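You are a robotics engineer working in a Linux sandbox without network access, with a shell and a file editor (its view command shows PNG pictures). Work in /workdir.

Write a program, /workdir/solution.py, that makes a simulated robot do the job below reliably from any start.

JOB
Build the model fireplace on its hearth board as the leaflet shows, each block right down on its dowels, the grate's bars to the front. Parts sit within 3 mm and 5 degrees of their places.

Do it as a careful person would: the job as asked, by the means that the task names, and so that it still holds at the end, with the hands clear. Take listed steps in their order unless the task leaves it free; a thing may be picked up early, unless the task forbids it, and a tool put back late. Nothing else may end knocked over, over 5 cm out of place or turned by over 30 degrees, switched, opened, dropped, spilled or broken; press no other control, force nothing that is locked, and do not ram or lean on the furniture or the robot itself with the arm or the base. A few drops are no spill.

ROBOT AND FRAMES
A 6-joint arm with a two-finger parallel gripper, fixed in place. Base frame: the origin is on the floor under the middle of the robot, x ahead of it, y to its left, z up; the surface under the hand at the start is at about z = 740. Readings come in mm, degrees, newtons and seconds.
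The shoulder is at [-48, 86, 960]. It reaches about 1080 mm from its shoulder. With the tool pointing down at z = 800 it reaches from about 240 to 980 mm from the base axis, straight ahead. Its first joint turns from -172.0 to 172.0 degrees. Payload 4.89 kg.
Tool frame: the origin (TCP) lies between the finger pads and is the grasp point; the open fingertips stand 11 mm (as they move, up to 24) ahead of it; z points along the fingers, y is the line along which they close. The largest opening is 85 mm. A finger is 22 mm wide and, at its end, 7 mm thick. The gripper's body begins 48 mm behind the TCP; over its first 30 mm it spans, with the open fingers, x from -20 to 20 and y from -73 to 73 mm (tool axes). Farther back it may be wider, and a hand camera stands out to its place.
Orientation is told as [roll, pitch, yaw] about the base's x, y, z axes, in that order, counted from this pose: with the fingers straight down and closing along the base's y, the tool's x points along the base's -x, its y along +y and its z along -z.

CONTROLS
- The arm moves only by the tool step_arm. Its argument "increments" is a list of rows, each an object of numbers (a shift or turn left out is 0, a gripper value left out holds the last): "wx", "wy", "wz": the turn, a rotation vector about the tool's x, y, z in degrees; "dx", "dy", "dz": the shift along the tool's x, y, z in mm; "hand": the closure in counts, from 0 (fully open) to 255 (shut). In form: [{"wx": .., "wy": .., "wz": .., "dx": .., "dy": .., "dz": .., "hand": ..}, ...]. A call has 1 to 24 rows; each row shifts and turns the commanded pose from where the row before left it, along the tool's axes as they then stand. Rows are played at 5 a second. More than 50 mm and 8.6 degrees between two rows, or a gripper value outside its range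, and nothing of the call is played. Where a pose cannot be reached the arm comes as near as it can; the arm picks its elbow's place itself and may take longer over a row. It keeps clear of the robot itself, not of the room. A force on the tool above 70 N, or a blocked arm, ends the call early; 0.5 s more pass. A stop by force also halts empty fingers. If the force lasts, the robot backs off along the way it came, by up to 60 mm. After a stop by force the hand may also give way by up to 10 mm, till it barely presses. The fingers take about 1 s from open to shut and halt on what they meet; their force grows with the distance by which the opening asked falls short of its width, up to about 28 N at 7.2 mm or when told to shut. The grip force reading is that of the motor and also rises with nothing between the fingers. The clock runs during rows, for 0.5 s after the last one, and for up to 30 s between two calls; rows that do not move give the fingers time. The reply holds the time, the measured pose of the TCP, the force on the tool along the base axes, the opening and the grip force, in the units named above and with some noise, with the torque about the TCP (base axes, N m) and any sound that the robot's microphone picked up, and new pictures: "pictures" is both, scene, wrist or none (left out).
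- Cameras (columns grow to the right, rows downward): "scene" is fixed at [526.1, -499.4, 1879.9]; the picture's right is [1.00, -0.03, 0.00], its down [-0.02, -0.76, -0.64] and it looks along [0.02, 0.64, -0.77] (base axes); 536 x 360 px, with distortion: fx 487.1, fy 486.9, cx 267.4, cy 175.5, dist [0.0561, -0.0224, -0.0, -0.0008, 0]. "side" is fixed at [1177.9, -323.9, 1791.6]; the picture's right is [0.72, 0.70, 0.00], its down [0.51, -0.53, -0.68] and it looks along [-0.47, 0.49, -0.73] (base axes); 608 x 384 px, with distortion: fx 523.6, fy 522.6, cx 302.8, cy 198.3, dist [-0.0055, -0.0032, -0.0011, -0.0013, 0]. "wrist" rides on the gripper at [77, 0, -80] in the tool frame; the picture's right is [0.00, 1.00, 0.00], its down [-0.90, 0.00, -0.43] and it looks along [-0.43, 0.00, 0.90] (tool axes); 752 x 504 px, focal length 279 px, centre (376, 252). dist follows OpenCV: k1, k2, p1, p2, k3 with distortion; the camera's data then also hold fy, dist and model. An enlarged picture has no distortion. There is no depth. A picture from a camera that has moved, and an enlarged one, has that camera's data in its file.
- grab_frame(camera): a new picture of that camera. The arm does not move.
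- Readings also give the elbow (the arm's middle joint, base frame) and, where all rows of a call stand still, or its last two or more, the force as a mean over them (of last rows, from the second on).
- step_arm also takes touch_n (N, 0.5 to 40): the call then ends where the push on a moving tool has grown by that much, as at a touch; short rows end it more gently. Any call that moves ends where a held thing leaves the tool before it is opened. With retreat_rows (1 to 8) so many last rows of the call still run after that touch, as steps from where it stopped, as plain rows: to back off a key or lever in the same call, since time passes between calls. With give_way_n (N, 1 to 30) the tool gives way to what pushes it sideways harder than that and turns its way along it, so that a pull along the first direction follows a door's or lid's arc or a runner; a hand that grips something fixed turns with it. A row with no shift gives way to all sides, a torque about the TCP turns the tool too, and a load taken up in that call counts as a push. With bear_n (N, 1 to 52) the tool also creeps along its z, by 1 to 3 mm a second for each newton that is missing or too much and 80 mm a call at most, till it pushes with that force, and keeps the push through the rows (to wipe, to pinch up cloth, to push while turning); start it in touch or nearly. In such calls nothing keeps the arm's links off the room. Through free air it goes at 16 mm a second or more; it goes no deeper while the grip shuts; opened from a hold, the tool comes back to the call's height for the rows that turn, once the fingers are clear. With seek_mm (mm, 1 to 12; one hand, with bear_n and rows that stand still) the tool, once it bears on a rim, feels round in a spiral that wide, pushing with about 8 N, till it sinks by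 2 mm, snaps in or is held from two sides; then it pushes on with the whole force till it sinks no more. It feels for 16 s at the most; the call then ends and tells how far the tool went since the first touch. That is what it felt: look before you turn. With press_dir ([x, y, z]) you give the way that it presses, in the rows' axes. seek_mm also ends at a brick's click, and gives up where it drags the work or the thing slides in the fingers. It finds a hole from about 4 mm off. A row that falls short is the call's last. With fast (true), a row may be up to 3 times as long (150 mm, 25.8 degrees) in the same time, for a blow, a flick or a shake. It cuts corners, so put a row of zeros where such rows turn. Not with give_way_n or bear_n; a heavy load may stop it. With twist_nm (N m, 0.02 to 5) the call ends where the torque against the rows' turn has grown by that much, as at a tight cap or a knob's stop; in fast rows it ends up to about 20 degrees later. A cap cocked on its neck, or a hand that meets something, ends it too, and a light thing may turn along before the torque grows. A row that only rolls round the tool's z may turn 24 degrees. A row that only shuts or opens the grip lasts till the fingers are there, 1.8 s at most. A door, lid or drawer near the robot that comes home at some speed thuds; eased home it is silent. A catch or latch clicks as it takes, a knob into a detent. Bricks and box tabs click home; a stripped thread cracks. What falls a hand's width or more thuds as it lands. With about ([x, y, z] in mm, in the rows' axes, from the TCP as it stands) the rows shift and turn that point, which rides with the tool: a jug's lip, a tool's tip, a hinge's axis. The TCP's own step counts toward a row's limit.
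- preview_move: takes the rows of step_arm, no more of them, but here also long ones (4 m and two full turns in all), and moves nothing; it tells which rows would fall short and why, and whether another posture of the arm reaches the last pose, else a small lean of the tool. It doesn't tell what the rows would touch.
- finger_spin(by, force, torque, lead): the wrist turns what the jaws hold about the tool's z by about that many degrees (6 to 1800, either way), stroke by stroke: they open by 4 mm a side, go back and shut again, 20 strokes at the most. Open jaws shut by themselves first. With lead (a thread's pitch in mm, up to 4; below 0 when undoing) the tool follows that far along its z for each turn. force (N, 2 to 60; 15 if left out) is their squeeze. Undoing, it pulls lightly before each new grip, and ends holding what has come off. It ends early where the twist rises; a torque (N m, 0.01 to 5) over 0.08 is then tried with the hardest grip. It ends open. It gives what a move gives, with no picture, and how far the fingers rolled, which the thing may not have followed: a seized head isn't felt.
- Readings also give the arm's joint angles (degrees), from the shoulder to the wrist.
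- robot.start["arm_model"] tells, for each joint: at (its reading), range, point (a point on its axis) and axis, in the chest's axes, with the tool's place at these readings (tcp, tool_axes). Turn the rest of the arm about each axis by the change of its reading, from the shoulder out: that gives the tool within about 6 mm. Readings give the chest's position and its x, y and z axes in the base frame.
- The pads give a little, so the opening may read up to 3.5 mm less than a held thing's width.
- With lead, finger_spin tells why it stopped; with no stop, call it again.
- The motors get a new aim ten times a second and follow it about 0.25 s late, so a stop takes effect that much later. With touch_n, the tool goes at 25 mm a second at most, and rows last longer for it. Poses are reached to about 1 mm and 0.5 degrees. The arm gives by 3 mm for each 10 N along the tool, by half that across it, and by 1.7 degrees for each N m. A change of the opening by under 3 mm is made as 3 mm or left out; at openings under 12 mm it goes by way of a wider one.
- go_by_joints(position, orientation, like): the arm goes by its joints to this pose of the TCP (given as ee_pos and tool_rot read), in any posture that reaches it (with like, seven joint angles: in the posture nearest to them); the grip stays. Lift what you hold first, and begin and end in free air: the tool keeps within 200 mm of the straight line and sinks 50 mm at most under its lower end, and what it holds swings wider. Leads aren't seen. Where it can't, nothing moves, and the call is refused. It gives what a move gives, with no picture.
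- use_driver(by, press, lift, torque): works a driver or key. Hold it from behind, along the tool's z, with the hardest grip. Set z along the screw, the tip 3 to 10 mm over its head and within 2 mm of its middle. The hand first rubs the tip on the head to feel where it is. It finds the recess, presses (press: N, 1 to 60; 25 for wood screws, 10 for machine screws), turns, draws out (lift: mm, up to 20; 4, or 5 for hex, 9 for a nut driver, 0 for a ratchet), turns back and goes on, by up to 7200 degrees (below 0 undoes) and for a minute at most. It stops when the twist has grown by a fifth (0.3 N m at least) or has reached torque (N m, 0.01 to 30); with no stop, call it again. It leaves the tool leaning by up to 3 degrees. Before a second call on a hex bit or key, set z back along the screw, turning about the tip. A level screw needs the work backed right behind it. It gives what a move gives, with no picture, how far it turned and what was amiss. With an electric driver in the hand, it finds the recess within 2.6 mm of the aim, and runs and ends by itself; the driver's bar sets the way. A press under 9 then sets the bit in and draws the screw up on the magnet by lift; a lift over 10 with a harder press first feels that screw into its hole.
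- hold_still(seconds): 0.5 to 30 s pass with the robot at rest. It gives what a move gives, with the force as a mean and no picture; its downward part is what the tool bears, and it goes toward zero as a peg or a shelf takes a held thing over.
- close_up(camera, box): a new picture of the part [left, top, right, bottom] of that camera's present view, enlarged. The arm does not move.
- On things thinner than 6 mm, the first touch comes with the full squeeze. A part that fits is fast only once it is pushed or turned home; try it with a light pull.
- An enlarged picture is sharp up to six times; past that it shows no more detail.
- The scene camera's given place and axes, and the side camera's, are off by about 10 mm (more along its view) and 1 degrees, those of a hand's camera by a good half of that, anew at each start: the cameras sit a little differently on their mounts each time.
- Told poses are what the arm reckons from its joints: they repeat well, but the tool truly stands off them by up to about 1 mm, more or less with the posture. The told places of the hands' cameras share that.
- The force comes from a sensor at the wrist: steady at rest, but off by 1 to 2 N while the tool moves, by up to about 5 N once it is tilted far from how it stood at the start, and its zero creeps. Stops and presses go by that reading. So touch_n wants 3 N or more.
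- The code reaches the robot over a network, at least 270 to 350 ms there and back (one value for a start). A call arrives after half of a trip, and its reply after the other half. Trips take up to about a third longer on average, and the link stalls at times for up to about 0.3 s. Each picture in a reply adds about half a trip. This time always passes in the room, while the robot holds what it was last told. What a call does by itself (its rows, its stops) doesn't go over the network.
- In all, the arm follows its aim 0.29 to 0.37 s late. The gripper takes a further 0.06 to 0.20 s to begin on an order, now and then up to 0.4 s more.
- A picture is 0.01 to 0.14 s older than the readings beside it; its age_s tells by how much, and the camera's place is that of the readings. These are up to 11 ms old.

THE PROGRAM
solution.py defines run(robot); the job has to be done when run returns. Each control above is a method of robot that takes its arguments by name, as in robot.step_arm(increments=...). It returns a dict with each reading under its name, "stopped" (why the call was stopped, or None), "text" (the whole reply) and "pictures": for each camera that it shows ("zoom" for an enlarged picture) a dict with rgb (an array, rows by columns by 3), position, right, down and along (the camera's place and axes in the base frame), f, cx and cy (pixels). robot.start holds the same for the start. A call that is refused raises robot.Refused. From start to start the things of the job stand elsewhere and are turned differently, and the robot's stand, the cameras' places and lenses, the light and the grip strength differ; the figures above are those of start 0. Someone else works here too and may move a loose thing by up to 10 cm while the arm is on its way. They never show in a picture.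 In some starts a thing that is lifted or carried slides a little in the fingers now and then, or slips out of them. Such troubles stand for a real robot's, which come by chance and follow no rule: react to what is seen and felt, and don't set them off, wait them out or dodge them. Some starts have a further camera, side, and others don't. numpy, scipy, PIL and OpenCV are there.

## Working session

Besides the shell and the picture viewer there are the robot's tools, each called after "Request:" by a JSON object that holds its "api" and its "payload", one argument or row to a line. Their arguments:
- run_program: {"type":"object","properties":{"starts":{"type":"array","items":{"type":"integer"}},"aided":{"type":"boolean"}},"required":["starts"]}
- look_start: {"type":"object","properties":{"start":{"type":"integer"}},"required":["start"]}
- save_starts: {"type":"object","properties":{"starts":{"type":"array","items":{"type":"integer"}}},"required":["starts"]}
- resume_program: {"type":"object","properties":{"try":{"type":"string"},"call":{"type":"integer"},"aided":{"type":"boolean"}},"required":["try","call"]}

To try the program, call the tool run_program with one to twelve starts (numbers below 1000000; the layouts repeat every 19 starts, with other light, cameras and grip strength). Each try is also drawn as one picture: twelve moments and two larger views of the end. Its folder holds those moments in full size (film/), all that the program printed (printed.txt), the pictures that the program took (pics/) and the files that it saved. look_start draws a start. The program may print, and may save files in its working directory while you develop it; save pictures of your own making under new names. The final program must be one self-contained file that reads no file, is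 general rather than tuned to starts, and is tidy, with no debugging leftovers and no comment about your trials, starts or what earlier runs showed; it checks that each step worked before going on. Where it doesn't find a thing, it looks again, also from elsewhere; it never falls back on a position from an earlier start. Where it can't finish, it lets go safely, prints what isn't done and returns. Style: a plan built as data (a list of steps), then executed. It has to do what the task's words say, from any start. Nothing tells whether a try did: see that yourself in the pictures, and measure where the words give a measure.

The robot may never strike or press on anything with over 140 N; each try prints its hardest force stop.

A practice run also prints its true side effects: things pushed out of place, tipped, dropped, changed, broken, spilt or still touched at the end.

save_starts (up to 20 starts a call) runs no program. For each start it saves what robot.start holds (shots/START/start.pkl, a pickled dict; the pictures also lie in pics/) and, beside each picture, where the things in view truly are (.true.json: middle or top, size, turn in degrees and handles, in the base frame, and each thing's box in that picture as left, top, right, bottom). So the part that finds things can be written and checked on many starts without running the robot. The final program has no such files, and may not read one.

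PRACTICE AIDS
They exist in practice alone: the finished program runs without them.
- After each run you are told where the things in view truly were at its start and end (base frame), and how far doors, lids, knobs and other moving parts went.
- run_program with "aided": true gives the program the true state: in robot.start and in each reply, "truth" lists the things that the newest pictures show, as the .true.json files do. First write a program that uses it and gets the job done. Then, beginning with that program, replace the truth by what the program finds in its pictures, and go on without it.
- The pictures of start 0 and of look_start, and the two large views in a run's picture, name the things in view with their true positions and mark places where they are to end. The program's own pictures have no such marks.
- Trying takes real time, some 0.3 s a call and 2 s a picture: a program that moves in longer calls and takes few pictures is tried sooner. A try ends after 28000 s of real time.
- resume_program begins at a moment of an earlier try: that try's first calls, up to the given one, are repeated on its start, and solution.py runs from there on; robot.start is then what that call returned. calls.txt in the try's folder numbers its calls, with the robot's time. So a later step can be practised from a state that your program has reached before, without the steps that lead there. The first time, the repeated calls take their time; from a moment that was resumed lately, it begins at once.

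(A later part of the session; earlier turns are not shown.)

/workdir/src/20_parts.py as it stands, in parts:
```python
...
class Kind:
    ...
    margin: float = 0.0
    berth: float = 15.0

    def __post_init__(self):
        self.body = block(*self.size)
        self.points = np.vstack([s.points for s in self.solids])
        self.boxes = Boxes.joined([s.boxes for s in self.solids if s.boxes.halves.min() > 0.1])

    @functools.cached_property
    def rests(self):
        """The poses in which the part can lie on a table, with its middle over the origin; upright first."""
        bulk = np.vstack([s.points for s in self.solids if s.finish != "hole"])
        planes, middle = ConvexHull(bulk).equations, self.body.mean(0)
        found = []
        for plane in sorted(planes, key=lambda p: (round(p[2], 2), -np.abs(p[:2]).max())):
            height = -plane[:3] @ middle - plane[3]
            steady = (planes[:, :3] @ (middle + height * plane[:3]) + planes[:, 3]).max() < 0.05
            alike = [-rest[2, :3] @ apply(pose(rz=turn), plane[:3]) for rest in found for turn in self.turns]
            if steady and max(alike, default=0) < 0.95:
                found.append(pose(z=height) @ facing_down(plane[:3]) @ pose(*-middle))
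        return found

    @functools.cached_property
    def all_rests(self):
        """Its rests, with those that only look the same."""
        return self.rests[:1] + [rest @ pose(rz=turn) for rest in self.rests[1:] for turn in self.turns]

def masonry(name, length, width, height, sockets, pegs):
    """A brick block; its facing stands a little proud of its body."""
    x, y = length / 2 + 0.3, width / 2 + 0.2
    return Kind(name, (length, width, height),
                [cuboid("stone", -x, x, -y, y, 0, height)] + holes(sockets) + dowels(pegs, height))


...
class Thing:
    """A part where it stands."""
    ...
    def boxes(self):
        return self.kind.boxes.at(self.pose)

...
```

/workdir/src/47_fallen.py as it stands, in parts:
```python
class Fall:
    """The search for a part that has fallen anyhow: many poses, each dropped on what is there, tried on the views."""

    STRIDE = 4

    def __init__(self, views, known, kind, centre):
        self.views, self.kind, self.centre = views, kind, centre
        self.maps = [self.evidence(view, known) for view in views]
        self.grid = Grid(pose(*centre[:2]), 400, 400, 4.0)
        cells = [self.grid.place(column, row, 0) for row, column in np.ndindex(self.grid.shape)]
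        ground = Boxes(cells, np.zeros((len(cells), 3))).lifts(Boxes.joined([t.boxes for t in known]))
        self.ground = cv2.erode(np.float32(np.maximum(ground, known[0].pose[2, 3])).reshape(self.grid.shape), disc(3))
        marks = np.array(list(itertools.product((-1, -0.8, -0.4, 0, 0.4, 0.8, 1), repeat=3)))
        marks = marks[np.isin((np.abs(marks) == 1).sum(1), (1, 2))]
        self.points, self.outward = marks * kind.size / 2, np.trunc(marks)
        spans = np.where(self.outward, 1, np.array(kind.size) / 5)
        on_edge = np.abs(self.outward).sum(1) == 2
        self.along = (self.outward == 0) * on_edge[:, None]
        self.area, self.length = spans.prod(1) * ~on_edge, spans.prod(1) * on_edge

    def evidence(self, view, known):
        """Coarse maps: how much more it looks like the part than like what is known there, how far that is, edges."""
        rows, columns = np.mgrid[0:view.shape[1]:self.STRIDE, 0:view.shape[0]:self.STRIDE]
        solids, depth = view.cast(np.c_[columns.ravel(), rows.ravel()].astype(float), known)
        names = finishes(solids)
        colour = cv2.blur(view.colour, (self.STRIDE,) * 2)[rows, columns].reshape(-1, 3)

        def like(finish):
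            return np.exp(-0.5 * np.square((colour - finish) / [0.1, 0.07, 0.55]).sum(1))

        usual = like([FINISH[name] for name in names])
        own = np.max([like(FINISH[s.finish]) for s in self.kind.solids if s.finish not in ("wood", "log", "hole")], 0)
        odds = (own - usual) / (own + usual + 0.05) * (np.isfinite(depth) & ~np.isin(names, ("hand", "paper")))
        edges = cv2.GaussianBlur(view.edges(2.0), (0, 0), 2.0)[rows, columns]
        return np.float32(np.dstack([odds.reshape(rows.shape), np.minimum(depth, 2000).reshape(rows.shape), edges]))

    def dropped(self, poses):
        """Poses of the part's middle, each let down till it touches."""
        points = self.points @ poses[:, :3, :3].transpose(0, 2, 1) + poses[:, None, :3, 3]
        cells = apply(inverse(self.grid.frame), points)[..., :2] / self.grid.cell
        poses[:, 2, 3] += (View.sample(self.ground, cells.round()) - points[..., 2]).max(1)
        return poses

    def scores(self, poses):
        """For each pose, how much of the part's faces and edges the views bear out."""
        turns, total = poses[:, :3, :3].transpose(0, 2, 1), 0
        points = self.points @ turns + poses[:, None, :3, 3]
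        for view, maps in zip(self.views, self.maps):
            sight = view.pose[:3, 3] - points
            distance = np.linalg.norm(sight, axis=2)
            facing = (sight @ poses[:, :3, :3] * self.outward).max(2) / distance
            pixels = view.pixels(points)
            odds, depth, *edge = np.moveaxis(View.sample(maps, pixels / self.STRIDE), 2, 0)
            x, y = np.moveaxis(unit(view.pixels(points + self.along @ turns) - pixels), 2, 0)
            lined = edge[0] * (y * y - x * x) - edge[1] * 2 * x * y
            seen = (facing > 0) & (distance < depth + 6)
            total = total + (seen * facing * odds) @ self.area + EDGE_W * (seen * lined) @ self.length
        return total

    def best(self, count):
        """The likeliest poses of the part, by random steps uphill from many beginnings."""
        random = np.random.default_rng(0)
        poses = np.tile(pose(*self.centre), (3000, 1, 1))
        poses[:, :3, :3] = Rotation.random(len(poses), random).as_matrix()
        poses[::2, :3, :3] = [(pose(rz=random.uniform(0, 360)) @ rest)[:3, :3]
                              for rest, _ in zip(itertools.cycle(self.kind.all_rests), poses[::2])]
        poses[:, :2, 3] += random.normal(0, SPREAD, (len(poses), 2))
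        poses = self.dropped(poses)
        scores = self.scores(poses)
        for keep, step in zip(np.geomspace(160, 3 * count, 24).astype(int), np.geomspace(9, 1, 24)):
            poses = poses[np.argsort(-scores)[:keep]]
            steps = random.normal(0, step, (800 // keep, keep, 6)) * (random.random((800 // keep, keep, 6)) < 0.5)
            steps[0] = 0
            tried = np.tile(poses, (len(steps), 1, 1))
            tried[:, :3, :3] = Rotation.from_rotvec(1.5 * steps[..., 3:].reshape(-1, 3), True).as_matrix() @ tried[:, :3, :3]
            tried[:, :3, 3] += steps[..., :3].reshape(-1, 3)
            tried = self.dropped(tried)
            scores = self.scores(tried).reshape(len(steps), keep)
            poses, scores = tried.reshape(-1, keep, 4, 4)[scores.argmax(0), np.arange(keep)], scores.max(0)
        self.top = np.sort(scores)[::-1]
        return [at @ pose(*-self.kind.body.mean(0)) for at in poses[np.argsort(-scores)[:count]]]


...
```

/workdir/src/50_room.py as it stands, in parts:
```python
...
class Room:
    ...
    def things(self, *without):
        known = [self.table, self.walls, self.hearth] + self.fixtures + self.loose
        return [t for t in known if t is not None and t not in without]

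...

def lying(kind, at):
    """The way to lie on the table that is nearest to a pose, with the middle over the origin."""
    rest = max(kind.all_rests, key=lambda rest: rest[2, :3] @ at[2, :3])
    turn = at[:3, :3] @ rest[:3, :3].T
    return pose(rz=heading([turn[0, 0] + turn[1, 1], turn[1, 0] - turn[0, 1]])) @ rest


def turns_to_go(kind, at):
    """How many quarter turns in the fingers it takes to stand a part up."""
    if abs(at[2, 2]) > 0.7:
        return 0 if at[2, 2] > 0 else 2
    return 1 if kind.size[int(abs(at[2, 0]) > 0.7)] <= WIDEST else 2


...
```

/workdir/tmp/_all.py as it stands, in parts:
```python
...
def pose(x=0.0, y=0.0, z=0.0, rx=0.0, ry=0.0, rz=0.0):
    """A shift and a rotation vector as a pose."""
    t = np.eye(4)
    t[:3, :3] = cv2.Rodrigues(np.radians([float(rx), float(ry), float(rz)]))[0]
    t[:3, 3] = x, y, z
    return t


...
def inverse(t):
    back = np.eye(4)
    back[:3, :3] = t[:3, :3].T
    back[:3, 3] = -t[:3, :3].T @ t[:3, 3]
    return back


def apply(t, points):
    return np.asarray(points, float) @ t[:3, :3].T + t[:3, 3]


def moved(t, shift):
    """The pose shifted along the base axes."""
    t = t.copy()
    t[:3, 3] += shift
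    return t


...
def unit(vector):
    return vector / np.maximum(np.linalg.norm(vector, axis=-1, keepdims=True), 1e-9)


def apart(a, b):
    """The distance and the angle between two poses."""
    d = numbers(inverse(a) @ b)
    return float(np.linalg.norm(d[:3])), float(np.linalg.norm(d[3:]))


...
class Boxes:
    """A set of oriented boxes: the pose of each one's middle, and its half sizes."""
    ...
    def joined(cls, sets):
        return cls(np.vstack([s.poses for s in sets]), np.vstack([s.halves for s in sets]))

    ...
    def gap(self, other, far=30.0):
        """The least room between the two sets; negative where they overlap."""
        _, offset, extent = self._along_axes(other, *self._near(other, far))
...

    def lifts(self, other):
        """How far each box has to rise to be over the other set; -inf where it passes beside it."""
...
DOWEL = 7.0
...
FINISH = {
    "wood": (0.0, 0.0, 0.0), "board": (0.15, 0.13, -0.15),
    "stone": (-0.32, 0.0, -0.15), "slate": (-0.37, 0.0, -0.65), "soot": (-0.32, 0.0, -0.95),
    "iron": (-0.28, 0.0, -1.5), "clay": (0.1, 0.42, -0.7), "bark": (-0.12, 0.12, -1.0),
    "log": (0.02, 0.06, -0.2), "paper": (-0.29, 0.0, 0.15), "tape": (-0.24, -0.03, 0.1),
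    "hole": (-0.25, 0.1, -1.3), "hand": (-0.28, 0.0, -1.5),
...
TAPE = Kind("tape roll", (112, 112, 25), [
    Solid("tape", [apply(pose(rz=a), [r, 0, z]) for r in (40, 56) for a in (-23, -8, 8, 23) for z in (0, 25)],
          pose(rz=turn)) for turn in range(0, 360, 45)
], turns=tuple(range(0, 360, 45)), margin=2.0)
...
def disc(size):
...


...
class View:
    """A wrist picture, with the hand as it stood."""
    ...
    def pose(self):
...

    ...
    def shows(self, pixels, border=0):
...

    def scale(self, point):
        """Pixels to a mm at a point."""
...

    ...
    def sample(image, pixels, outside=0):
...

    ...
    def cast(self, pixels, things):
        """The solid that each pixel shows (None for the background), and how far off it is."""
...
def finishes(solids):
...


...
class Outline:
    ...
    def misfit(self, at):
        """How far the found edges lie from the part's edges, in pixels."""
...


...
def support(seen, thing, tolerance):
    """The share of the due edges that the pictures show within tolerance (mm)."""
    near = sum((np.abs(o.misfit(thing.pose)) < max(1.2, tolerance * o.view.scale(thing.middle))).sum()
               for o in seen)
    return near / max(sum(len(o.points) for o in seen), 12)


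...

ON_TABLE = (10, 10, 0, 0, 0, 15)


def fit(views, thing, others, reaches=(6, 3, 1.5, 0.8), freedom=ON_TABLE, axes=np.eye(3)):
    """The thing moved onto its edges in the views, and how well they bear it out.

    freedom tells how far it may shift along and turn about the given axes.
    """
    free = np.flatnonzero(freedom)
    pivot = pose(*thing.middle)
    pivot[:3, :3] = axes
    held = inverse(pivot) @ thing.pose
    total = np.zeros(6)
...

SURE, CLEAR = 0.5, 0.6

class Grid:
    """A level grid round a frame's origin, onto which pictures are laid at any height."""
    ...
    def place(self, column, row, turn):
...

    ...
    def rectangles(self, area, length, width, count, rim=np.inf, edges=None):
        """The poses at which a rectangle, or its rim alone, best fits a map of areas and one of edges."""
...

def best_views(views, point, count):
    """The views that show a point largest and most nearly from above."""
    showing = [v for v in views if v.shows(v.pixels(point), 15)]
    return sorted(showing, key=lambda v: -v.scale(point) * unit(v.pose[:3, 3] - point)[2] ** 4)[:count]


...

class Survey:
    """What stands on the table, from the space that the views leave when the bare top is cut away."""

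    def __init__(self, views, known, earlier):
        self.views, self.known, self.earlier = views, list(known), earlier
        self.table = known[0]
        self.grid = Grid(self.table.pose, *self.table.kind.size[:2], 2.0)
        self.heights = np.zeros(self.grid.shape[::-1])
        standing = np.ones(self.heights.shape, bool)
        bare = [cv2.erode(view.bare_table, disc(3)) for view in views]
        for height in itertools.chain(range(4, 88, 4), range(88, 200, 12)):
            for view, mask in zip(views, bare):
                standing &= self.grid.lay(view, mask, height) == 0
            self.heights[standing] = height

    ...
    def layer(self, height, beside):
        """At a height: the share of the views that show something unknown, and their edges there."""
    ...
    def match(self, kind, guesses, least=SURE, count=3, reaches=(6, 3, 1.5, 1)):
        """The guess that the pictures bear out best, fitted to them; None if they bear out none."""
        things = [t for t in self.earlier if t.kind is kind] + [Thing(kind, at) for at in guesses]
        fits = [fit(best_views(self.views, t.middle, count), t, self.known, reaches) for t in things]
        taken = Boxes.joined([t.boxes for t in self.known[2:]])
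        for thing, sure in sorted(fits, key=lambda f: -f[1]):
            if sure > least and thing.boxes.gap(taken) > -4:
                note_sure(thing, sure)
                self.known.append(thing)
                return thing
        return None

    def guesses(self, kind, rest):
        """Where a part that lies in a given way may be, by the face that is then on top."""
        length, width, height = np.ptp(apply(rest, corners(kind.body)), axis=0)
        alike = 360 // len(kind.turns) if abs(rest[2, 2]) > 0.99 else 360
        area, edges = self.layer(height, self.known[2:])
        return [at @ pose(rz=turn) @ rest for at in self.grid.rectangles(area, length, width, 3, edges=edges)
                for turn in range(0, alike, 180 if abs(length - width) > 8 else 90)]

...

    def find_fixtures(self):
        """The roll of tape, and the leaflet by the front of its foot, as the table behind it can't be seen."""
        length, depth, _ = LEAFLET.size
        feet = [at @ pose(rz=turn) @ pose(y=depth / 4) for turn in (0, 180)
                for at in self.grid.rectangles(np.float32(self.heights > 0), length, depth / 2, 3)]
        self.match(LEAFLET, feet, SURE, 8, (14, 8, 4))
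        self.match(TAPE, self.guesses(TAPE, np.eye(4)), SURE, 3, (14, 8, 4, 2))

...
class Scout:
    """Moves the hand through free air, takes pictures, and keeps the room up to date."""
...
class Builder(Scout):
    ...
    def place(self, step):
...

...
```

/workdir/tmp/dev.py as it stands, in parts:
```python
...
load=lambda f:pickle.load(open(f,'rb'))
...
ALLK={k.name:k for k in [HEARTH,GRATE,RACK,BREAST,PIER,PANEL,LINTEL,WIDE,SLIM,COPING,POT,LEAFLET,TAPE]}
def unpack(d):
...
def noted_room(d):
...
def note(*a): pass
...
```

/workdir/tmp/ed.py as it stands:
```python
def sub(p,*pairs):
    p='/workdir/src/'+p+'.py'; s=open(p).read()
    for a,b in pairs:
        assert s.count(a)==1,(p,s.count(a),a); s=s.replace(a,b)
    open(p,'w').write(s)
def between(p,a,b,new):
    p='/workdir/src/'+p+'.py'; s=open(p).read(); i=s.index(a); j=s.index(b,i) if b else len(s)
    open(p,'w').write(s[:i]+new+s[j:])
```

View /workdir/tmp/o.png

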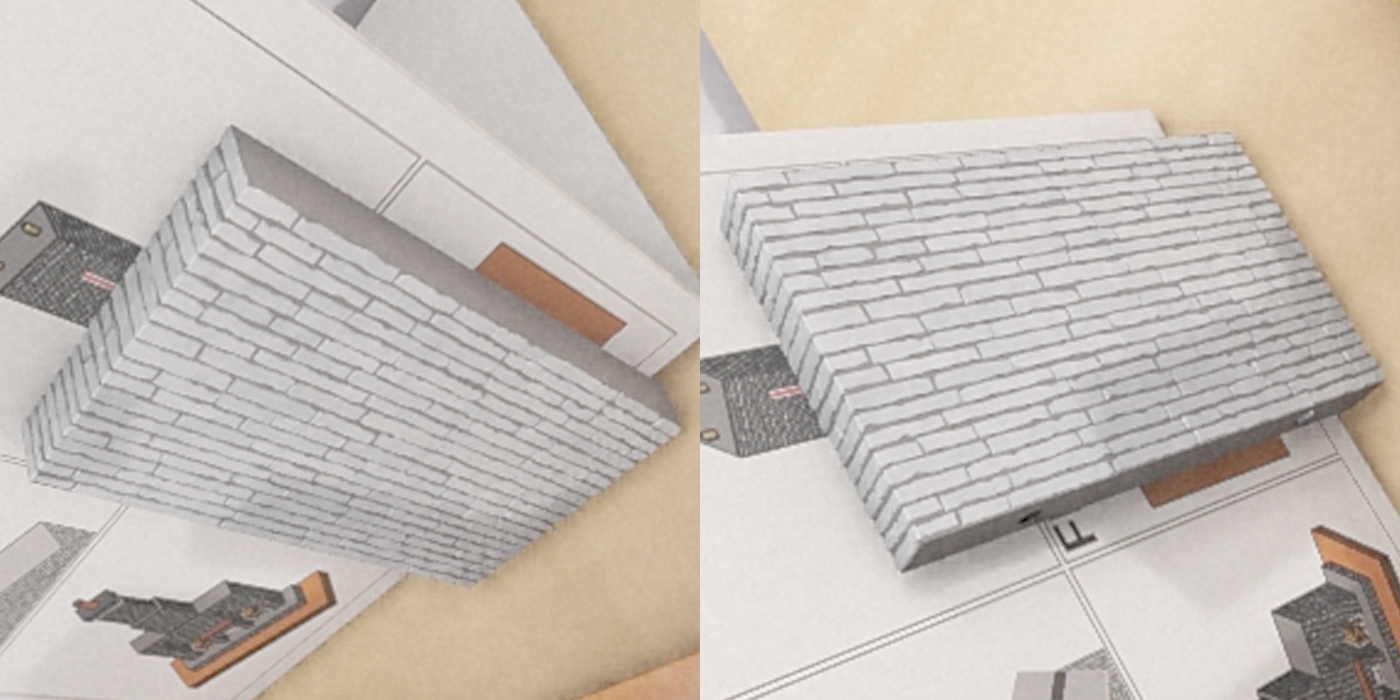

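```bash
cd /workdir; cp -r src tmp/src_ctx5; rm src/47_fallen.py; python3 - <<'EOF'
exec(open('tmp/ed.py').read())
sub('20_parts',('''    @functools.cached_property
    def all_rests(self):''','''    @functools.cached_property
    def flips(self):
        """The turns about its middle after which the part fills much the same space."""
        middle = pose(*self.body.mean(0))
        return [middle @ pose(0, 0, 0, *turn.as_rotvec(degrees=True)) @ inverse(middle)
                for turn in Rotation.create_group("O")
                if np.abs(np.abs(turn.apply(self.size)) - self.size).max() < 10]

    @functools.cached_property
    def all_rests(self):'''))
sub('40_vision',('''    """The share of the due edges that the pictures show within tolerance (mm)."""
    near = sum((np.abs(o.misfit(thing.pose)) < max(1.2, tolerance * o.view.scale(thing.middle))).sum()
               for o in seen)
    return near / max(sum(len(o.points) for o in seen), 12)
''','''    """The share of the due edges that the pictures show within tolerance (mm); holes count double."""
    near = due = 0
    for outline in seen:
        weights = 1 + outline.hollow
        limit = max(1.2, tolerance * outline.view.scale(thing.middle))
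        near += weights[outline.found] @ (np.abs(outline.misfit(thing.pose)) < limit)
        due += weights.sum()
    return near / max(due, 12)
'''),('''ON_TABLE = (10, 10, 0, 0, 0, 15)


def fit(views, thing, others, reaches=(6, 3, 1.5, 0.8), freedom=ON_TABLE, axes=np.eye(3)):
    """The thing moved onto its edges in the views, and how well they bear it out.

    freedom tells how far it may shift along and turn about the given axes.
    """
    free = np.flatnonzero(freedom)
    pivot = pose(*thing.middle)
    pivot[:3, :3] = axes
''','''LEVEL = (10, 10, 0, 0, 0, 15)
ANYHOW = (3, 3, 3, 3, 3, 3)


def fit(views, thing, others, reaches=(6, 3, 1.5, 0.8), freedom=LEVEL):
    """The thing moved onto its edges in the views, and how well they bear it out.

    freedom tells how far it may shift along and turn about the base's axes.
    """
    free = np.flatnonzero(freedom)
    pivot = pose(*thing.middle)
'''))
sub('45_search',('SURE, CLEAR = 0.5, 0.6','FAINT, SURE, CLEAR = 0.4, 0.5, 0.6'),
('class Survey:','''class Fall:
    """The search for a fallen part: many poses, each let down on what is there, are tried on the views."""

    STRIDE = 4

    def __init__(self, views, known, kind, place):
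        self.views, self.kind, self.place = views, kind, place
        self.maps = [self.evidence(view, known) for view in views]
        self.grid = Grid(pose(*place[:2]), 480, 480, 4.0)
        cells = [self.grid.place(column, row, 0)[:3, 3] for row, column in np.ndindex(self.grid.shape)]
        self.ground = cv2.erode(np.float32(ground(known, cells)).reshape(self.grid.shape), disc(3))
        marks = np.array(list(itertools.product((-1, -0.8, -0.4, 0, 0.4, 0.8, 1), repeat=3)))
        marks = marks[np.isin((np.abs(marks) == 1).sum(1), (1, 2))]
        self.points, self.outward = marks * kind.size / 2, np.trunc(marks)
        on_edge = np.abs(self.outward).sum(1) == 2
        spans = np.where(self.outward, 1, np.array(kind.size) / 5).prod(1)
        self.area, self.length = spans * ~on_edge, spans * on_edge
        self.along = (self.outward == 0) * on_edge[:, None]

    def evidence(self, view, known):
        """Coarse maps: the odds for the part against what is known there, that thing's distance, and edges."""
        rows, columns = np.mgrid[0:view.shape[1]:self.STRIDE, 0:view.shape[0]:self.STRIDE]
        solids, depth = view.cast(np.c_[columns.ravel(), rows.ravel()].astype(float), known)
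        names = finishes(solids)
        colour = cv2.blur(view.colour, (self.STRIDE,) * 2)[rows, columns].reshape(-1, 3)

        def like(finish):
            return np.exp(-0.5 * np.square((colour - finish) / [0.1, 0.07, 0.55]).sum(1))

        usual = like([FINISH[name] for name in names])
        own = np.max([like(FINISH[name]) for name in set(finishes(self.kind.solids)) - {"wood", "log", "hole"}], 0)
        odds = (own - usual) / (own + usual + 0.05) * (np.isfinite(depth) & ~np.isin(names, ("hand", "paper")))
        edges = cv2.GaussianBlur(view.edges(2.0), (0, 0), 2.0)[rows, columns]
        return np.float32(np.dstack([np.c_[odds, np.minimum(depth, 2000)].reshape(edges.shape), edges]))

    def tried(self, poses):
        """Let poses of the part's middle down till they touch. Returns how far the views bear each out."""
        turns, total = poses[:, :3, :3].transpose(0, 2, 1), 0
        points = self.points @ turns + poses[:, None, :3, 3]
        cells = apply(inverse(self.grid.frame), points)[..., :2] / self.grid.cell
        rise = (View.sample(self.ground, cells.round()) - points[..., 2]).max(1)
        poses[:, 2, 3] += rise
        points[..., 2] += rise[:, None]
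        for view, maps in zip(self.views, self.maps):
            sight = view.pose[:3, 3] - points
            distance = np.linalg.norm(sight, axis=2)
            facing = (sight @ poses[:, :3, :3] * self.outward).max(2) / distance
            pixels = view.pixels(points)
            odds, depth, *edge = np.moveaxis(View.sample(maps, pixels / self.STRIDE), 2, 0)
            x, y = np.moveaxis(unit(view.pixels(points + self.along @ turns) - pixels), 2, 0)
            lined = edge[0] * (y * y - x * x) - edge[1] * 2 * x * y
            seen = (facing > 0) & (distance < depth + 6)
            total = total + (seen * facing * odds) @ self.area + 8 * (seen * lined) @ self.length
        return total

    def likeliest(self):
        """The pose of the part's bulk, by random steps uphill from many beginnings."""
        random = np.random.default_rng(0)
        rests = itertools.islice(itertools.cycle(self.kind.all_rests), 2000)
        poses = np.array([pose(rz=random.uniform(0, 360)) @ rest for rest in rests] * 2)
        poses[2000:, :3, :3] = Rotation.random(2000, random).as_matrix()
        poses[:, :3, 3] = self.place + random.normal(0, 40, (len(poses), 3))
        scores = np.concatenate([self.tried(some) for some in np.split(poses, 4)])
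        for keep, reach in zip(np.geomspace(200, 10, 24).astype(int), np.geomspace(10, 1, 24)):
            steps = random.normal(0, reach, (800 // keep * keep, 6))
            steps[:keep] = steps[random.random(steps.shape) < 0.5] = 0
            poses = np.tile(poses[np.argsort(-scores)[:keep]], (800 // keep, 1, 1))
            poses[:, :3, :3] = Rotation.from_rotvec(1.5 * steps[:, 3:], True).as_matrix() @ poses[:, :3, :3]
            poses[:, :3, 3] += steps[:, :3]
            scores = self.tried(poses).reshape(-1, keep)
            poses, scores = poses[scores.argmax(0) * keep + np.arange(keep)], scores.max(0)
        return poses[scores.argmax()] @ pose(*-self.kind.body.mean(0))


class Survey:'''),
('''def best_views(views, point, count):''','''def ground(things, points):
    """The height of the topmost thing under each point; the table comes first."""
    probes = Boxes([pose(*point[:2]) for point in points], np.zeros((len(points), 3)))
    return np.maximum(probes.lifts(Boxes.joined([t.boxes for t in things])), things[0].pose[2, 3])


def best_views(views, point, count):'''),
('thing.boxes.gap(taken) > -4','thing.boxes.gap(taken) > -DOWEL - 1'))
between('45_search','    def guesses(self, kind, rest):','    def find_fixtures','''    def guesses(self, kind):
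        """Where a part that stands upright may be, by its top face."""
        length, width, height = kind.size
        area, edges = self.layer(height, self.known[2:])
        return [at @ pose(rz=turn) for at in self.grid.rectangles(area, length, width, 3, edges=edges)
                for turn in range(0, 360 // len(kind.turns), 180 if abs(length - width) > 8 else 90)]

    def propose(self, kind, place):
        """Add how a part most likely lies, if it has fallen near a place, to the poses worth trying."""
        views = sorted(best_views(self.views, place, 99), key=lambda view: -view.scale(place))[:6]
        known = [self.table] + self.known[2:]
        at = Fall(views, known, kind, place).likeliest()
        part, sure = max((fit(views[:4], Thing(kind, at @ flip), known, (4, 2, 1.5, 1), ANYHOW)
                          for flip in kind.flips), key=lambda f: f[1])
        level = moved(lying(kind, part.pose), np.r_[part.middle[:2], ground(known, [part.middle])])
        flat, flat_sure = fit(views[:4], Thing(kind, level), known, (2, 1.5, 1))
        note("fallen " + kind.name, None, part, sure, [10 * flat_sure, *part.pose[2, :3] * 10])
        self.likely.append(flat if flat_sure > sure - 0.05 else part)

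''')
sub('45_search',('self.guesses(TAPE, np.eye(4))','self.guesses(TAPE)'),
('''    def __init__(self, views, known, earlier):
        self.views, self.known, self.earlier = views, list(known), earlier''','''    def __init__(self, views, known, likely):
        self.views, self.known, self.likely = list(views), list(known), list(likely)'''),
('[t for t in self.earlier if','[t for t in self.likely if'))
# lying moves to the kit
s=open('src/50_room.py').read(); i=s.index('def lying('); j=s.index('def turns_to_go')
fn=s[i:j]; open('src/50_room.py','w').write(s[:i]+s[j:])
sub('20_parts',('def masonry(',fn+'def masonry('))
EOF
cat > tmp/t35.py <<'EOF'
exec(open('/workdir/tmp/dev.py').read())
import re
# offline test of Survey.propose on every recorded landing
cases=[]
for r in sys.argv[1:]:
    last=None
    for l in open(r+'/log.txt'):
        m=re.match(r'\s*(\d+) c\d+ (survey|LANDED (.*?)|lost) +(-?[\d.]+) (\[.*?\])',l)
        if not m: continue
        if m[2]=='survey': last=f'{r}/n{int(m[1]):03d}_survey.pkl'
        elif m[2]!='lost' and (last,m[3]) not in [c[:2] for c in cases]: cases.append((last,m[3]))
rng=np.random.default_rng(1)
for f,name in cases:
    d=load(f); vs=unpack(d); room=noted_room(d); kind=ALLK[name]
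    if len(vs)<10: continue
    T=[t for t in d['truth'] if t['name'].endswith(name)]
    t=max(T,key=lambda t:max([v.scale(np.array(t['centre'])) for v in vs if v.shows(v.pixels(np.array(t['centre'])),60)],default=0)+t['tilt']); c=np.array(t['centre'])
    known=[x for x in room.things() if x.kind.name!='clutter' and not(x.kind is kind and np.linalg.norm(x.middle-c)<15)]
    S=Survey.__new__(Survey); S.views,S.known,S.likely,S.table=vs,known,[],room.table
    info=[]; note=lambda *a:info.append((round(a[3],2),round(a[4][0]/10,2)))
    t0=time.time(); S.propose(kind,np.r_[c[:2]+rng.normal(0,25,2),740]); p=S.likely[0]; ok=S.match(kind,[],0,5)
    mid=(p.points.min(0)+p.points.max(0))/2
    print(f[5:-11],name[-9:],info[0],'m %.2f'%(ok.sure if ok else 0),'err',(apply(p.pose,(kind.points.min(0)+kind.points.max(0))/2)-c).round(1),'tilt %.0f/%.0f'%(np.degrees(np.arccos(np.clip(p.pose[2,2],-1,1))),t['tilt']),'%.0fs'%(time.time()-t0),flush=True)
EOF
(timeout 570 python3 tmp/t35.py runs/019_start{3,8,9,10} > tmp/a.txt 2>&1 &  timeout 570 python3 tmp/t35.py runs/019_start{12,13,14} > tmp/b.txt 2>&1; wait); cat tmp/a.txt tmp/b.txt | cut -c1-200
```

```text
019_start3/n021 log rack (np.float64(0.74), np.float64(0.27)) m 0.71 err [ 0.6 -0.3  0.2] tilt 88/90 10s
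019_start8/n049 rick pier (np.float64(0.81), np.float64(0.83)) m 0.83 err [-0.2  0.5 -0.1] tilt 0/0 9s
019_start8/n119 ney block (np.float64(0.86), np.float64(0.78)) m 0.79 err [ 0.4 -0.1 -0.3] tilt 0/0 9s
019_start8/n142 ey coping (np.float64(0.85), np.float64(0.68)) m 0.82 err [-0.2 -0.1  0.7] tilt 0/0 11s
019_start8/n169 imney pot (np.float64(0.88), np.float64(0.88)) m 0.88 err [0.3 0.3 0.2] tilt 0/0 15s
019_start9/n030 log rack (np.float64(0.85), np.float64(0.87)) m 0.82 err [ 0.6 -0.6  0.1] tilt 0/0 11s
019_start9/n057 ey breast (np.float64(0.68), np.float64(0.26)) m 0.76 err [0.9 0.6 0.6] tilt 74/72 8s
019_start9/n061 ey breast (np.float64(0.7), np.float64(0.21)) m 0.77 err [0.7 0.7 0.8] tilt 74/72 8s
019_start10/n039 ey breast (np.float64(0.74), np.float64(0.68)) m 0.70 err [-0.3 -0.4 -0.9] tilt 1/0 8s
019_start10/n060 rick pier (np.float64(0.74), np.float64(0.68)) m 0.69 err [ 0.1 -0.2 -0.2] tilt 90/90 10s
019_start10/n100 all panel (np.float64(0.73), np.float64(0.76)) m 0.75 err [ 0.5 -1.  -1.2] tilt 0/0 8s
019_start10/n134 ney block (np.float64(0.7), np.float64(0.65)) m 0.65 err [ 0.8 -1.  -0.2] tilt 163/163 10s
019_start10/n197 ey coping (np.float64(0.77), np.float64(0.74)) m 0.79 err [-0.4  0.  -0.4] tilt 0/0 8s
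019_start12/n103 ney block (np.float64(0.74), np.float64(0.73)) m 0.72 err [-0.4 -0.6  0.6] tilt 0/0 12s
019_start12/n155 imney pot (np.float64(0.82), np.float64(0.76)) m 0.80 err [-0.5 -0.5  0.5] tilt 0/0 17s
019_start13/n012 ire grate (np.float64(0.94), np.float64(0.92)) m 0.85 err [-0.  -0.1  0.5] tilt 0/0 10s
019_start13/n031 log rack (np.float64(0.8), np.float64(0.71)) m 0.80 err [-0.3 -0.4  1.1] tilt 0/0 13s
019_start13/n093 all panel (np.float64(0.49), np.float64(0.27)) m 0.50 err [0.5 0.3 0.7] tilt 90/90 7s
019_start13/n097 all panel (np.float64(0.48), np.float64(0.34)) m 0.48 err [0.3 0.2 0.9] tilt 90/90 8s
019_start14/n021 log rack (np.float64(0.72), np.float64(0.75)) m 0.72 err [0.3 0.3 0.1] tilt 0/0 10s
019_start14/n041 log rack (np.float64(0.82), np.float64(0.78)) m 0.73 err [-0.2  0.2  0.1] tilt 0/0 12s
019_start14/n061 ey breast (np.float64(0.68), np.float64(0.6)) m 0.66 err [0.3 0.1 0.2] tilt 92/90 9s
019_start14/n065 ey breast (np.float64(0.67), np.float64(0.62)) m 0.65 err [0.4 0.2 0. ] tilt 92/90 9s
```

```bash
cd /workdir; python3 - <<'EOF'
exec(open('tmp/ed.py').read())
sub('45_search',("self.likely.append(flat if flat_sure > sure - 0.05 else part)","self.likely.append(flat if apart(level, part.pose)[1] < 4 and flat_sure > 0.7 * sure else part)"))
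EOF
cat > tmp/t36.py <<'EOF'
exec(open('/workdir/tmp/dev.py').read())
rng=np.random.default_rng(1); seen=set()
for f in sorted(x for r in sys.argv[1:] for x in glob.glob(r+'/n*_survey.pkl')):
    d=load(f)
    if len(d['views'])<11 or not d['truth']: continue
    for t in d['truth']:
        name=[n for n in ALLK if t['name'].endswith(n)]; c=np.array(t['centre']); key=(f[:14],t['name'],tuple((c/20).round()))
        if t['tilt']<20 or not name or key in seen: continue
        vs=unpack(d); room=noted_room(d); kind=ALLK[name[0]]
        if max([v.scale(c) for v in vs if v.shows(v.pixels(c),60)],default=0)<2: continue
        seen.add(key)
        known=[x for x in room.things() if x.kind.name!='clutter' and not(x.kind is kind and np.linalg.norm(x.middle-c)<15)]
        S=Survey.__new__(Survey); S.views,S.known,S.likely,S.table=vs,known,[],room.table
        info=[]; note=lambda *a:info.append('%.2f %.2f'%(a[3],a[4][0]/10))
        t0=time.time(); S.propose(kind,np.r_[c[:2]+rng.normal(0,25,2),740]); p=S.likely[0]; ok=S.match(kind,[],0,5)
        print(f[5:-11],name[0][-12:],info[0],'m %.2f'%(ok.sure if ok else 0),'err',(apply(p.pose,(kind.points.min(0)+kind.points.max(0))/2)-c).round(1),'tilt %.0f/%.0f'%(np.degrees(np.arccos(np.clip(p.pose[2,2],-1,1))),t['tilt']),'%.0fs'%(time.time()-t0),flush=True)
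EOF
(timeout 570 python3 tmp/t36.py runs/018_start{0,1,2} runs/01[567]_start1 > tmp/a.txt 2>&1 &  timeout 570 python3 tmp/t36.py runs/018_start{4,5,6} > tmp/b.txt 2>&1; wait); cat tmp/a.txt tmp/b.txt | cut -c1-200
```

```text
016_start1/n003 wall panel 0.27 0.00 m 0.29 err [  9.6 -21.4 -15.6] tilt 95/25 7s
017_start1/n002 wall panel 0.30 0.08 m 0.39 err [ 52.8 -21.5 -23.2] tilt 86/21 8s
018_start0/n020 fire grate 0.94 0.92 m 0.92 err [-0.3 -0.3 -0.2] tilt 90/90 10s
018_start1/n020 fire grate 0.86 0.88 m 0.84 err [0.5 0.3 0.7] tilt 156/155 10s
Traceback (most recent call last):
  File "/workdir/tmp/t36.py", line 8, in <module>
    if t['tilt']<20 or not name or key in seen: continue
       ~^^^^^^^^
KeyError: 'tilt'
018_start5/n015 log rack 0.34 0.18 m 0.23 err [ 68.3 167.2 -37. ] tilt 110/42 10s
018_start5/n045 himney block 0.67 0.69 m 0.72 err [ 0.8  0.8 -0.7] tilt 90/90 8s
018_start5/n045 chimney pot 0.81 0.80 m 0.80 err [ 0.7 -0.2 -0.6] tilt 90/90 11s
018_start5/n064 himney block 0.74 0.71 m 0.68 err [ 0.2  0.1 -0.7] tilt 90/90 8s
018_start5/n064 chimney pot 0.86 0.84 m 0.81 err [ 0.3 -0.1 -0.3] tilt 89/90 8s
018_start6/n020 log rack 0.65 0.62 m 0.61 err [-0.3  0.3 -0.2] tilt 90/90 9s
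018_start6/n043 imney breast 0.78 0.68 m 0.65 err [ 0.6 -0.4 -1.1] tilt 110/111 7s
018_start6/n062 fire grate 0.89 0.90 m 0.87 err [ 0.2  0.5 -0.5] tilt 90/90 8s
```

```bash
cd /workdir; sed -i "s/if t\['tilt'\]<20/if t.get('tilt',0)<20/" tmp/t36.py; timeout 570 python3 tmp/t36.py runs/018_start{1,2,4} 2>&1 | cut -c1-200; cat tmp/h_tumble.py | head -40; cat tmp/mkres.py
```

```text
018_start1/n020 fire grate 0.87 0.84 m 0.84 err [0.4 0.3 0.7] tilt 156/155 6s
def _truth_of(kind,near):
    c=[t for t in _B.truth or [] if t['name'].endswith(kind.name)]
    return min(c,key=lambda t:np.linalg.norm(t['centre']-near)) if c else None
def _run(robot):
    b=Builder(robot); room=b.room; rng=np.random.default_rng(int(abs(robot.start['ee_pos'][0]*1000+robot.start['ee_pos'][1]*10))+SEED)
    kinds=[s.kind for s in PLAN]
    b.take_stock(kinds)
    order=[PLAN[i] for i in rng.permutation([0,1,3,4,6,7,8,9,10,11])][:COUNT]
    for step in order:
      try:
        part=[p for p in room.loose if p.kind is step.kind][0]
        far=[(c+abs(room.inside(t[:3,3])-150)/50,t) for c,t in spots(room,part,part.kind.rests[:1],20)]
        move=plan_move(room,part,sorted(far,key=lambda f:f[0])[:40],MAKESHIFT)
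        if not move: print('no move',step.name); continue
        if not b.aim_at(move): continue
        b.take(move); b.carry(move.target,move.drop)
        for _ in range(200):
            tool=b.load.tool(move.target); r=rng.uniform(-1,1,2)*[55,45]
            mid=pose(*apply(move.target,part.kind.body.mean(0))); mid[:3,:3]=b.arm.aim[:3,:3]
            at=raised(mid@pose(ry=r[0],rx=r[1])@inverse(mid)@tool,rng.uniform(20,70)+max(part.kind.size)/3)
            shape=Boxes.joined([move.grasp.hand(20),part.kind.boxes.at(b.load.held)])
            if np.hypot(*r)>35 and room.clearance([at],shape,room.obstacles(berth=.5))>0: break
        b.travel(at,part.kind.boxes.at(b.load.held)); b.arm.set_width(85); b.load=None; b.arm.set_width(84)
        note('DROPPED '+step.name)
        ks=[step.kind]+kinds[:]; ks.pop(1+kinds.index(step.kind))
        for attempt in range(3):
            try:
                b.free_hand(); b.take_stock(ks)
                for _ in range(5):
                    bad=[p for p in room.loose if not p.upright]
                    if not bad: break
                    p=bad[0]; move=plan_next(room,p,[]) or plan_shift(room,p,[])
                    note('upright '+p.kind.name,None,p,move is not None,10*p.pose[2,:3])
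                    if not move: raise Trouble('no move')
                    if b.aim_at(move): b.take(move); b.relocate(move)
                if len(room.loose)<12: raise Trouble('missing')
                break
            except Trouble as t: note('TROUBLE '+str(t))
        else: return
        p=[p for p in room.loose if p.kind is step.kind][-1]
# usage: mkres.py NOTE.pkl -> tmp/res.py (restores camera, room and done steps when a try is resumed)
import pickle,sys,base64,glob,os
d=pickle.load(open(sys.argv[1],'rb')); d.pop('views'); d.pop('truth')
run=os.path.dirname(sys.argv[1]); s=int(run.split('start')[-1])
st=pickle.load(open(f'{run}/start.pkl','rb')) if os.path.exists(f'{run}/start.pkl') else pickle.load(open(f'/workdir/shots/{s%19}/start.pkl','rb'))
d['start']={k:st[k] for k in('arm_model','chest position','ee_pos')}
open('/workdir/tmp/res.py','w').write('''
import base64
_D=pickle.loads(base64.b64decode(%r))
_ki=Kinematics.__init__
Kinematics.__init__=lambda s,start:_ki(s,_D['start'])
_bi2=Builder.__init__
def _binit2(self,robot):
    robot.start.setdefault('pictures',{}); robot.start['pictures']['wrist']=robot.grab_frame(camera='wrist')['pictures']['wrist']
    if 'ee_pos' not in robot.start: robot.start.update({k:v for k,v in robot.hold_still(seconds=0.5).items() if k!='pictures'})
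    _bi2(self,robot); d=_D; room=self.room
    ALLK={k.name:k for k in [HEARTH,GRATE,RACK,BREAST,PIER,PANEL,LINTEL,WIDE,SLIM,COPING,POT,LEAFLET,TAPE]}
    self.camera.mount,self.camera.zoom,self.camera.wood=d['mount'],d['zoom'],d['wood']
    self.done=[s for s in PLAN if s.name in d['done']]; self.calibrated=True
    for n,p,size in d['things']:
        if n=='table': room.table,room.walls=[Thing(k,p) for k in furniture(*size[:2])]
        elif n=='hearth board': room.hearth=Thing(hearth_with(self.done),p)
        elif n in("leaflet","tape roll"): room.fixtures.append(Thing(ALLK[n],p))
        elif n in ALLK: room.loose.append(Thing(ALLK[n],p))
    if d['clutter']: room.fixtures.append(Thing(Kind('clutter',(0,0,0),[Solid('stone',o,f) for o,f in d['clutter']]),np.eye(4)))
    self.lens=View(self.camera,self.picture(),Thing(self.hand(),self.arm.at)); self.rig=inverse(self.arm.at)@self.lens.told
Builder.__init__=_binit2
'''%base64.b64encode(pickle.dumps(d)))
```

```bash
cd /workdir; python3 - <<'EOF'
exec(open('tmp/ed.py').read())
sub('45_search',("    def likeliest(self):","    def likeliest(self, spread):"),("random.normal(0, 40, (len","random.normal(0, spread, (len"),
("        at = Fall(views, known, kind, place).likeliest()","        at = Fall(views, known, kind, place).likeliest(35)"),('0.4, 0.5, 0.6','0.42, 0.5, 0.6'))
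EOF
cat > tmp/t37.py <<'EOF'
exec(open('/workdir/tmp/dev.py').read())
import re
for r in sys.argv[1:]:
    drop=None
    for l in open(r+'/log.txt'):
        m=re.match(r'\s*(\d+) c\d+ (survey|DROPPED (.*?) row \S+|LANDED.*?) +(-?[\d.]+) (\[.*?\])',l)
        if not m: continue
        if m[3]: drop=(m[3],eval(m[5])); continue
        if m[2]=='survey': last=f'{r}/n{int(m[1]):03d}_survey.pkl'; continue
        if not drop: continue
        (name,at),drop=drop,None
        d=load(last); vs=[v for v in unpack(d) if v.pose[2,3]>1120]; room=noted_room(d); kind=ALLK[name]; at=apply(room.hearth.pose,at)
        T=[np.array(t['centre']) for t in d['truth'] if t['name'].endswith(name)]; c=min(T,key=lambda c:np.linalg.norm((c-at)[:2]))
        known=[x for x in room.things(room.walls) if x.kind.name!='clutter' and not(x.kind is kind and np.linalg.norm(x.middle-c)<15)]
        at[2]=760; views=sorted(best_views(vs,at,99),key=lambda v:-v.scale(at))[:6]
        p=Thing(kind,Fall(views,known,kind,at).likeliest(75))
        print(r[5:],name[-12:],len(views),'away %.0f'%np.linalg.norm((c-at)[:2]),'err',(p.middle-c).round(),flush=True)
EOF
(timeout 570 python3 tmp/t37.py runs/019_start{3,8,9,10} > tmp/a.txt 2>&1 &  timeout 570 python3 tmp/t37.py runs/019_start{11,12,13,14} > tmp/b.txt 2>&1; wait); cat tmp/a.txt tmp/b.txt | cut -c1-200
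```

```text
019_start3 log rack 4 away 10 err [ 1. -0. -1.]
019_start8 brick pier 3 away 24 err [-0.  0. -3.]
019_start8 himney block 3 away 18 err [ 2. -1. -3.]
019_start8 imney coping 3 away 5 err [-0.  1. -1.]
019_start8 chimney pot 4 away 21 err [-46. 166.  51.]
019_start9 log rack 4 away 8 err [ 34. 198.  60.]
019_start9 imney breast 3 away 19 err [ 1.  0. -5.]
019_start10 imney breast 3 away 18 err [-1.  2.  1.]
019_start10 brick pier 3 away 121 err [-1.  3.  5.]
019_start10 wall panel 3 away 8 err [ 0. -1. -1.]
019_start10 himney block 3 away 77 err [-1. -2.  3.]
019_start10 imney coping 3 away 71 err [-0. -1. -3.]
019_start11 log rack 4 away 6 err [-1.  1.  0.]
019_start11 brick pier 4 away 108 err [3. 1. 2.]
019_start12 himney block 3 away 24 err [-1.  0. -2.]
019_start12 chimney pot 3 away 1 err [-0. -0.  2.]
019_start13 fire grate 3 away 6 err [ 1.  0. -2.]
019_start13 log rack 4 away 36 err [ 3. -3.  5.]
019_start13 wall panel 3 away 125 err [-0.  0.  2.]
019_start14 log rack 3 away 9 err [-54.  14.   8.]
019_start14 log rack 3 away 4 err [ -63. -184.    6.]
019_start14 imney breast 4 away 124 err [-1.  1. -4.]
```

```bash
cd /workdir
sed -n '/^class Survey/,$p' src/45_search.py
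```

```text
class Survey:
    """What stands on the table, from the space that the views leave when the bare top is cut away."""

    def __init__(self, views, known, likely):
        self.views, self.known, self.likely = list(views), list(known), list(likely)
        self.table = known[0]
        self.grid = Grid(self.table.pose, *self.table.kind.size[:2], 2.0)
        self.heights = np.zeros(self.grid.shape[::-1])
        standing = np.ones(self.heights.shape, bool)
        bare = [cv2.erode(view.bare_table, disc(3)) for view in views]
        for height in itertools.chain(range(4, 88, 4), range(88, 200, 12)):
            for view, mask in zip(views, bare):
                standing &= self.grid.lay(view, mask, height) == 0
            self.heights[standing] = height

    def unexplained(self, height):
        """For each cell, how many views show something unknown at a height."""
        return sum(self.grid.lay(v, v.unexplained(self.known), height) for v in self.views)

    def layer(self, height, beside):
        """At a height: the share of the views that show something unknown, and their edges there."""
        area, edges, count = 0, 0, 0.5
        for view in self.views:
            free = 1 - view.silhouette(beside + [view.hand])
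            laid = self.grid.lay(view, np.dstack([view.lines, view.unexplained(self.known), free]), height)
            turn = np.exp(2j * np.radians(heading(view.pose[:3, 0] @ self.grid.frame[:3, :3])))
            edges = edges + (laid[..., 0] - 1j * laid[..., 1]) * laid[..., 3] * np.complex64(turn)
            area, count = area + laid[..., 2], count + laid[..., 3]
        return area / count, edges / count

    def match(self, kind, guesses, least=SURE, count=3, reaches=(6, 3, 1.5, 1)):
        """The guess that the pictures bear out best, fitted to them; None if they bear out none."""
        things = [t for t in self.likely if t.kind is kind] + [Thing(kind, at) for at in guesses]
        fits = [fit(best_views(self.views, t.middle, count), t, self.known, reaches) for t in things]
        taken = Boxes.joined([t.boxes for t in self.known[2:]])
        for thing, sure in sorted(fits, key=lambda f: -f[1]):
            if sure > least and thing.boxes.gap(taken) > -DOWEL - 1:
                note_sure(thing, sure)
                self.known.append(thing)
                return thing
        return None

    def guesses(self, kind):
        """Where a part that stands upright may be, by its top face."""
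        length, width, height = kind.size
        area, edges = self.layer(height, self.known[2:])
        return [at @ pose(rz=turn) for at in self.grid.rectangles(area, length, width, 3, edges=edges)
                for turn in range(0, 360 // len(kind.turns), 180 if abs(length - width) > 8 else 90)]

    def propose(self, kind, place):
        """Add how a part most likely lies, if it has fallen near a place, to the poses worth trying."""
        views = sorted(best_views(self.views, place, 99), key=lambda view: -view.scale(place))[:6]
        known = [self.table] + self.known[2:]
        at = Fall(views, known, kind, place).likeliest(35)
        part, sure = max((fit(views[:4], Thing(kind, at @ flip), known, (4, 2, 1.5, 1), ANYHOW)
                          for flip in kind.flips), key=lambda f: f[1])
        level = moved(lying(kind, part.pose), np.r_[part.middle[:2], ground(known, [part.middle])])
        flat, flat_sure = fit(views[:4], Thing(kind, level), known, (2, 1.5, 1))
        note("fallen " + kind.name, None, part, sure, [10 * flat_sure, *part.pose[2, :3] * 10])
        self.likely.append(flat if apart(level, part.pose)[1] < 4 and flat_sure > 0.7 * sure else part)

    def find_fixtures(self):
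        """The roll of tape, and the leaflet by the front of its foot, as the table behind it can't be seen."""
        length, depth, _ = LEAFLET.size
        feet = [at @ pose(rz=turn) @ pose(y=depth / 4) for turn in (0, 180)
                for at in self.grid.rectangles(np.float32(self.heights > 0), length, depth / 2, 3)]
        self.match(LEAFLET, feet, SURE, 8, (14, 8, 4))
        self.match(TAPE, self.guesses(TAPE), SURE, 3, (14, 8, 4, 2))

    def leftovers(self, views=2):
        """The spots where at least so many views show something unknown."""
        unknown = np.uint8((self.heights > 0) & (self.unexplained(6) >= views))
        return blobs(cv2.morphologyEx(cv2.morphologyEx(unknown, cv2.MORPH_CLOSE, disc(3)), cv2.MORPH_OPEN, disc(5)), 30)

    def clutter(self):
        """Boxes round whatever else stands on the table."""
        solids = []
        for blob in self.leftovers():
            for low, high in [(0, 30), (30, 60), (60, 90), (90, 200)]:
                if (blob & (self.heights > low)).sum() > 20:
                    at, length, width = self.grid.outline(blob & (self.heights > low))
                    solids.append(Solid("stone", corners(block(length + 10, width + 10, high)), at))
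        return [Thing(Kind("clutter", (0, 0, 0), solids), np.eye(4))] if solids else []
```

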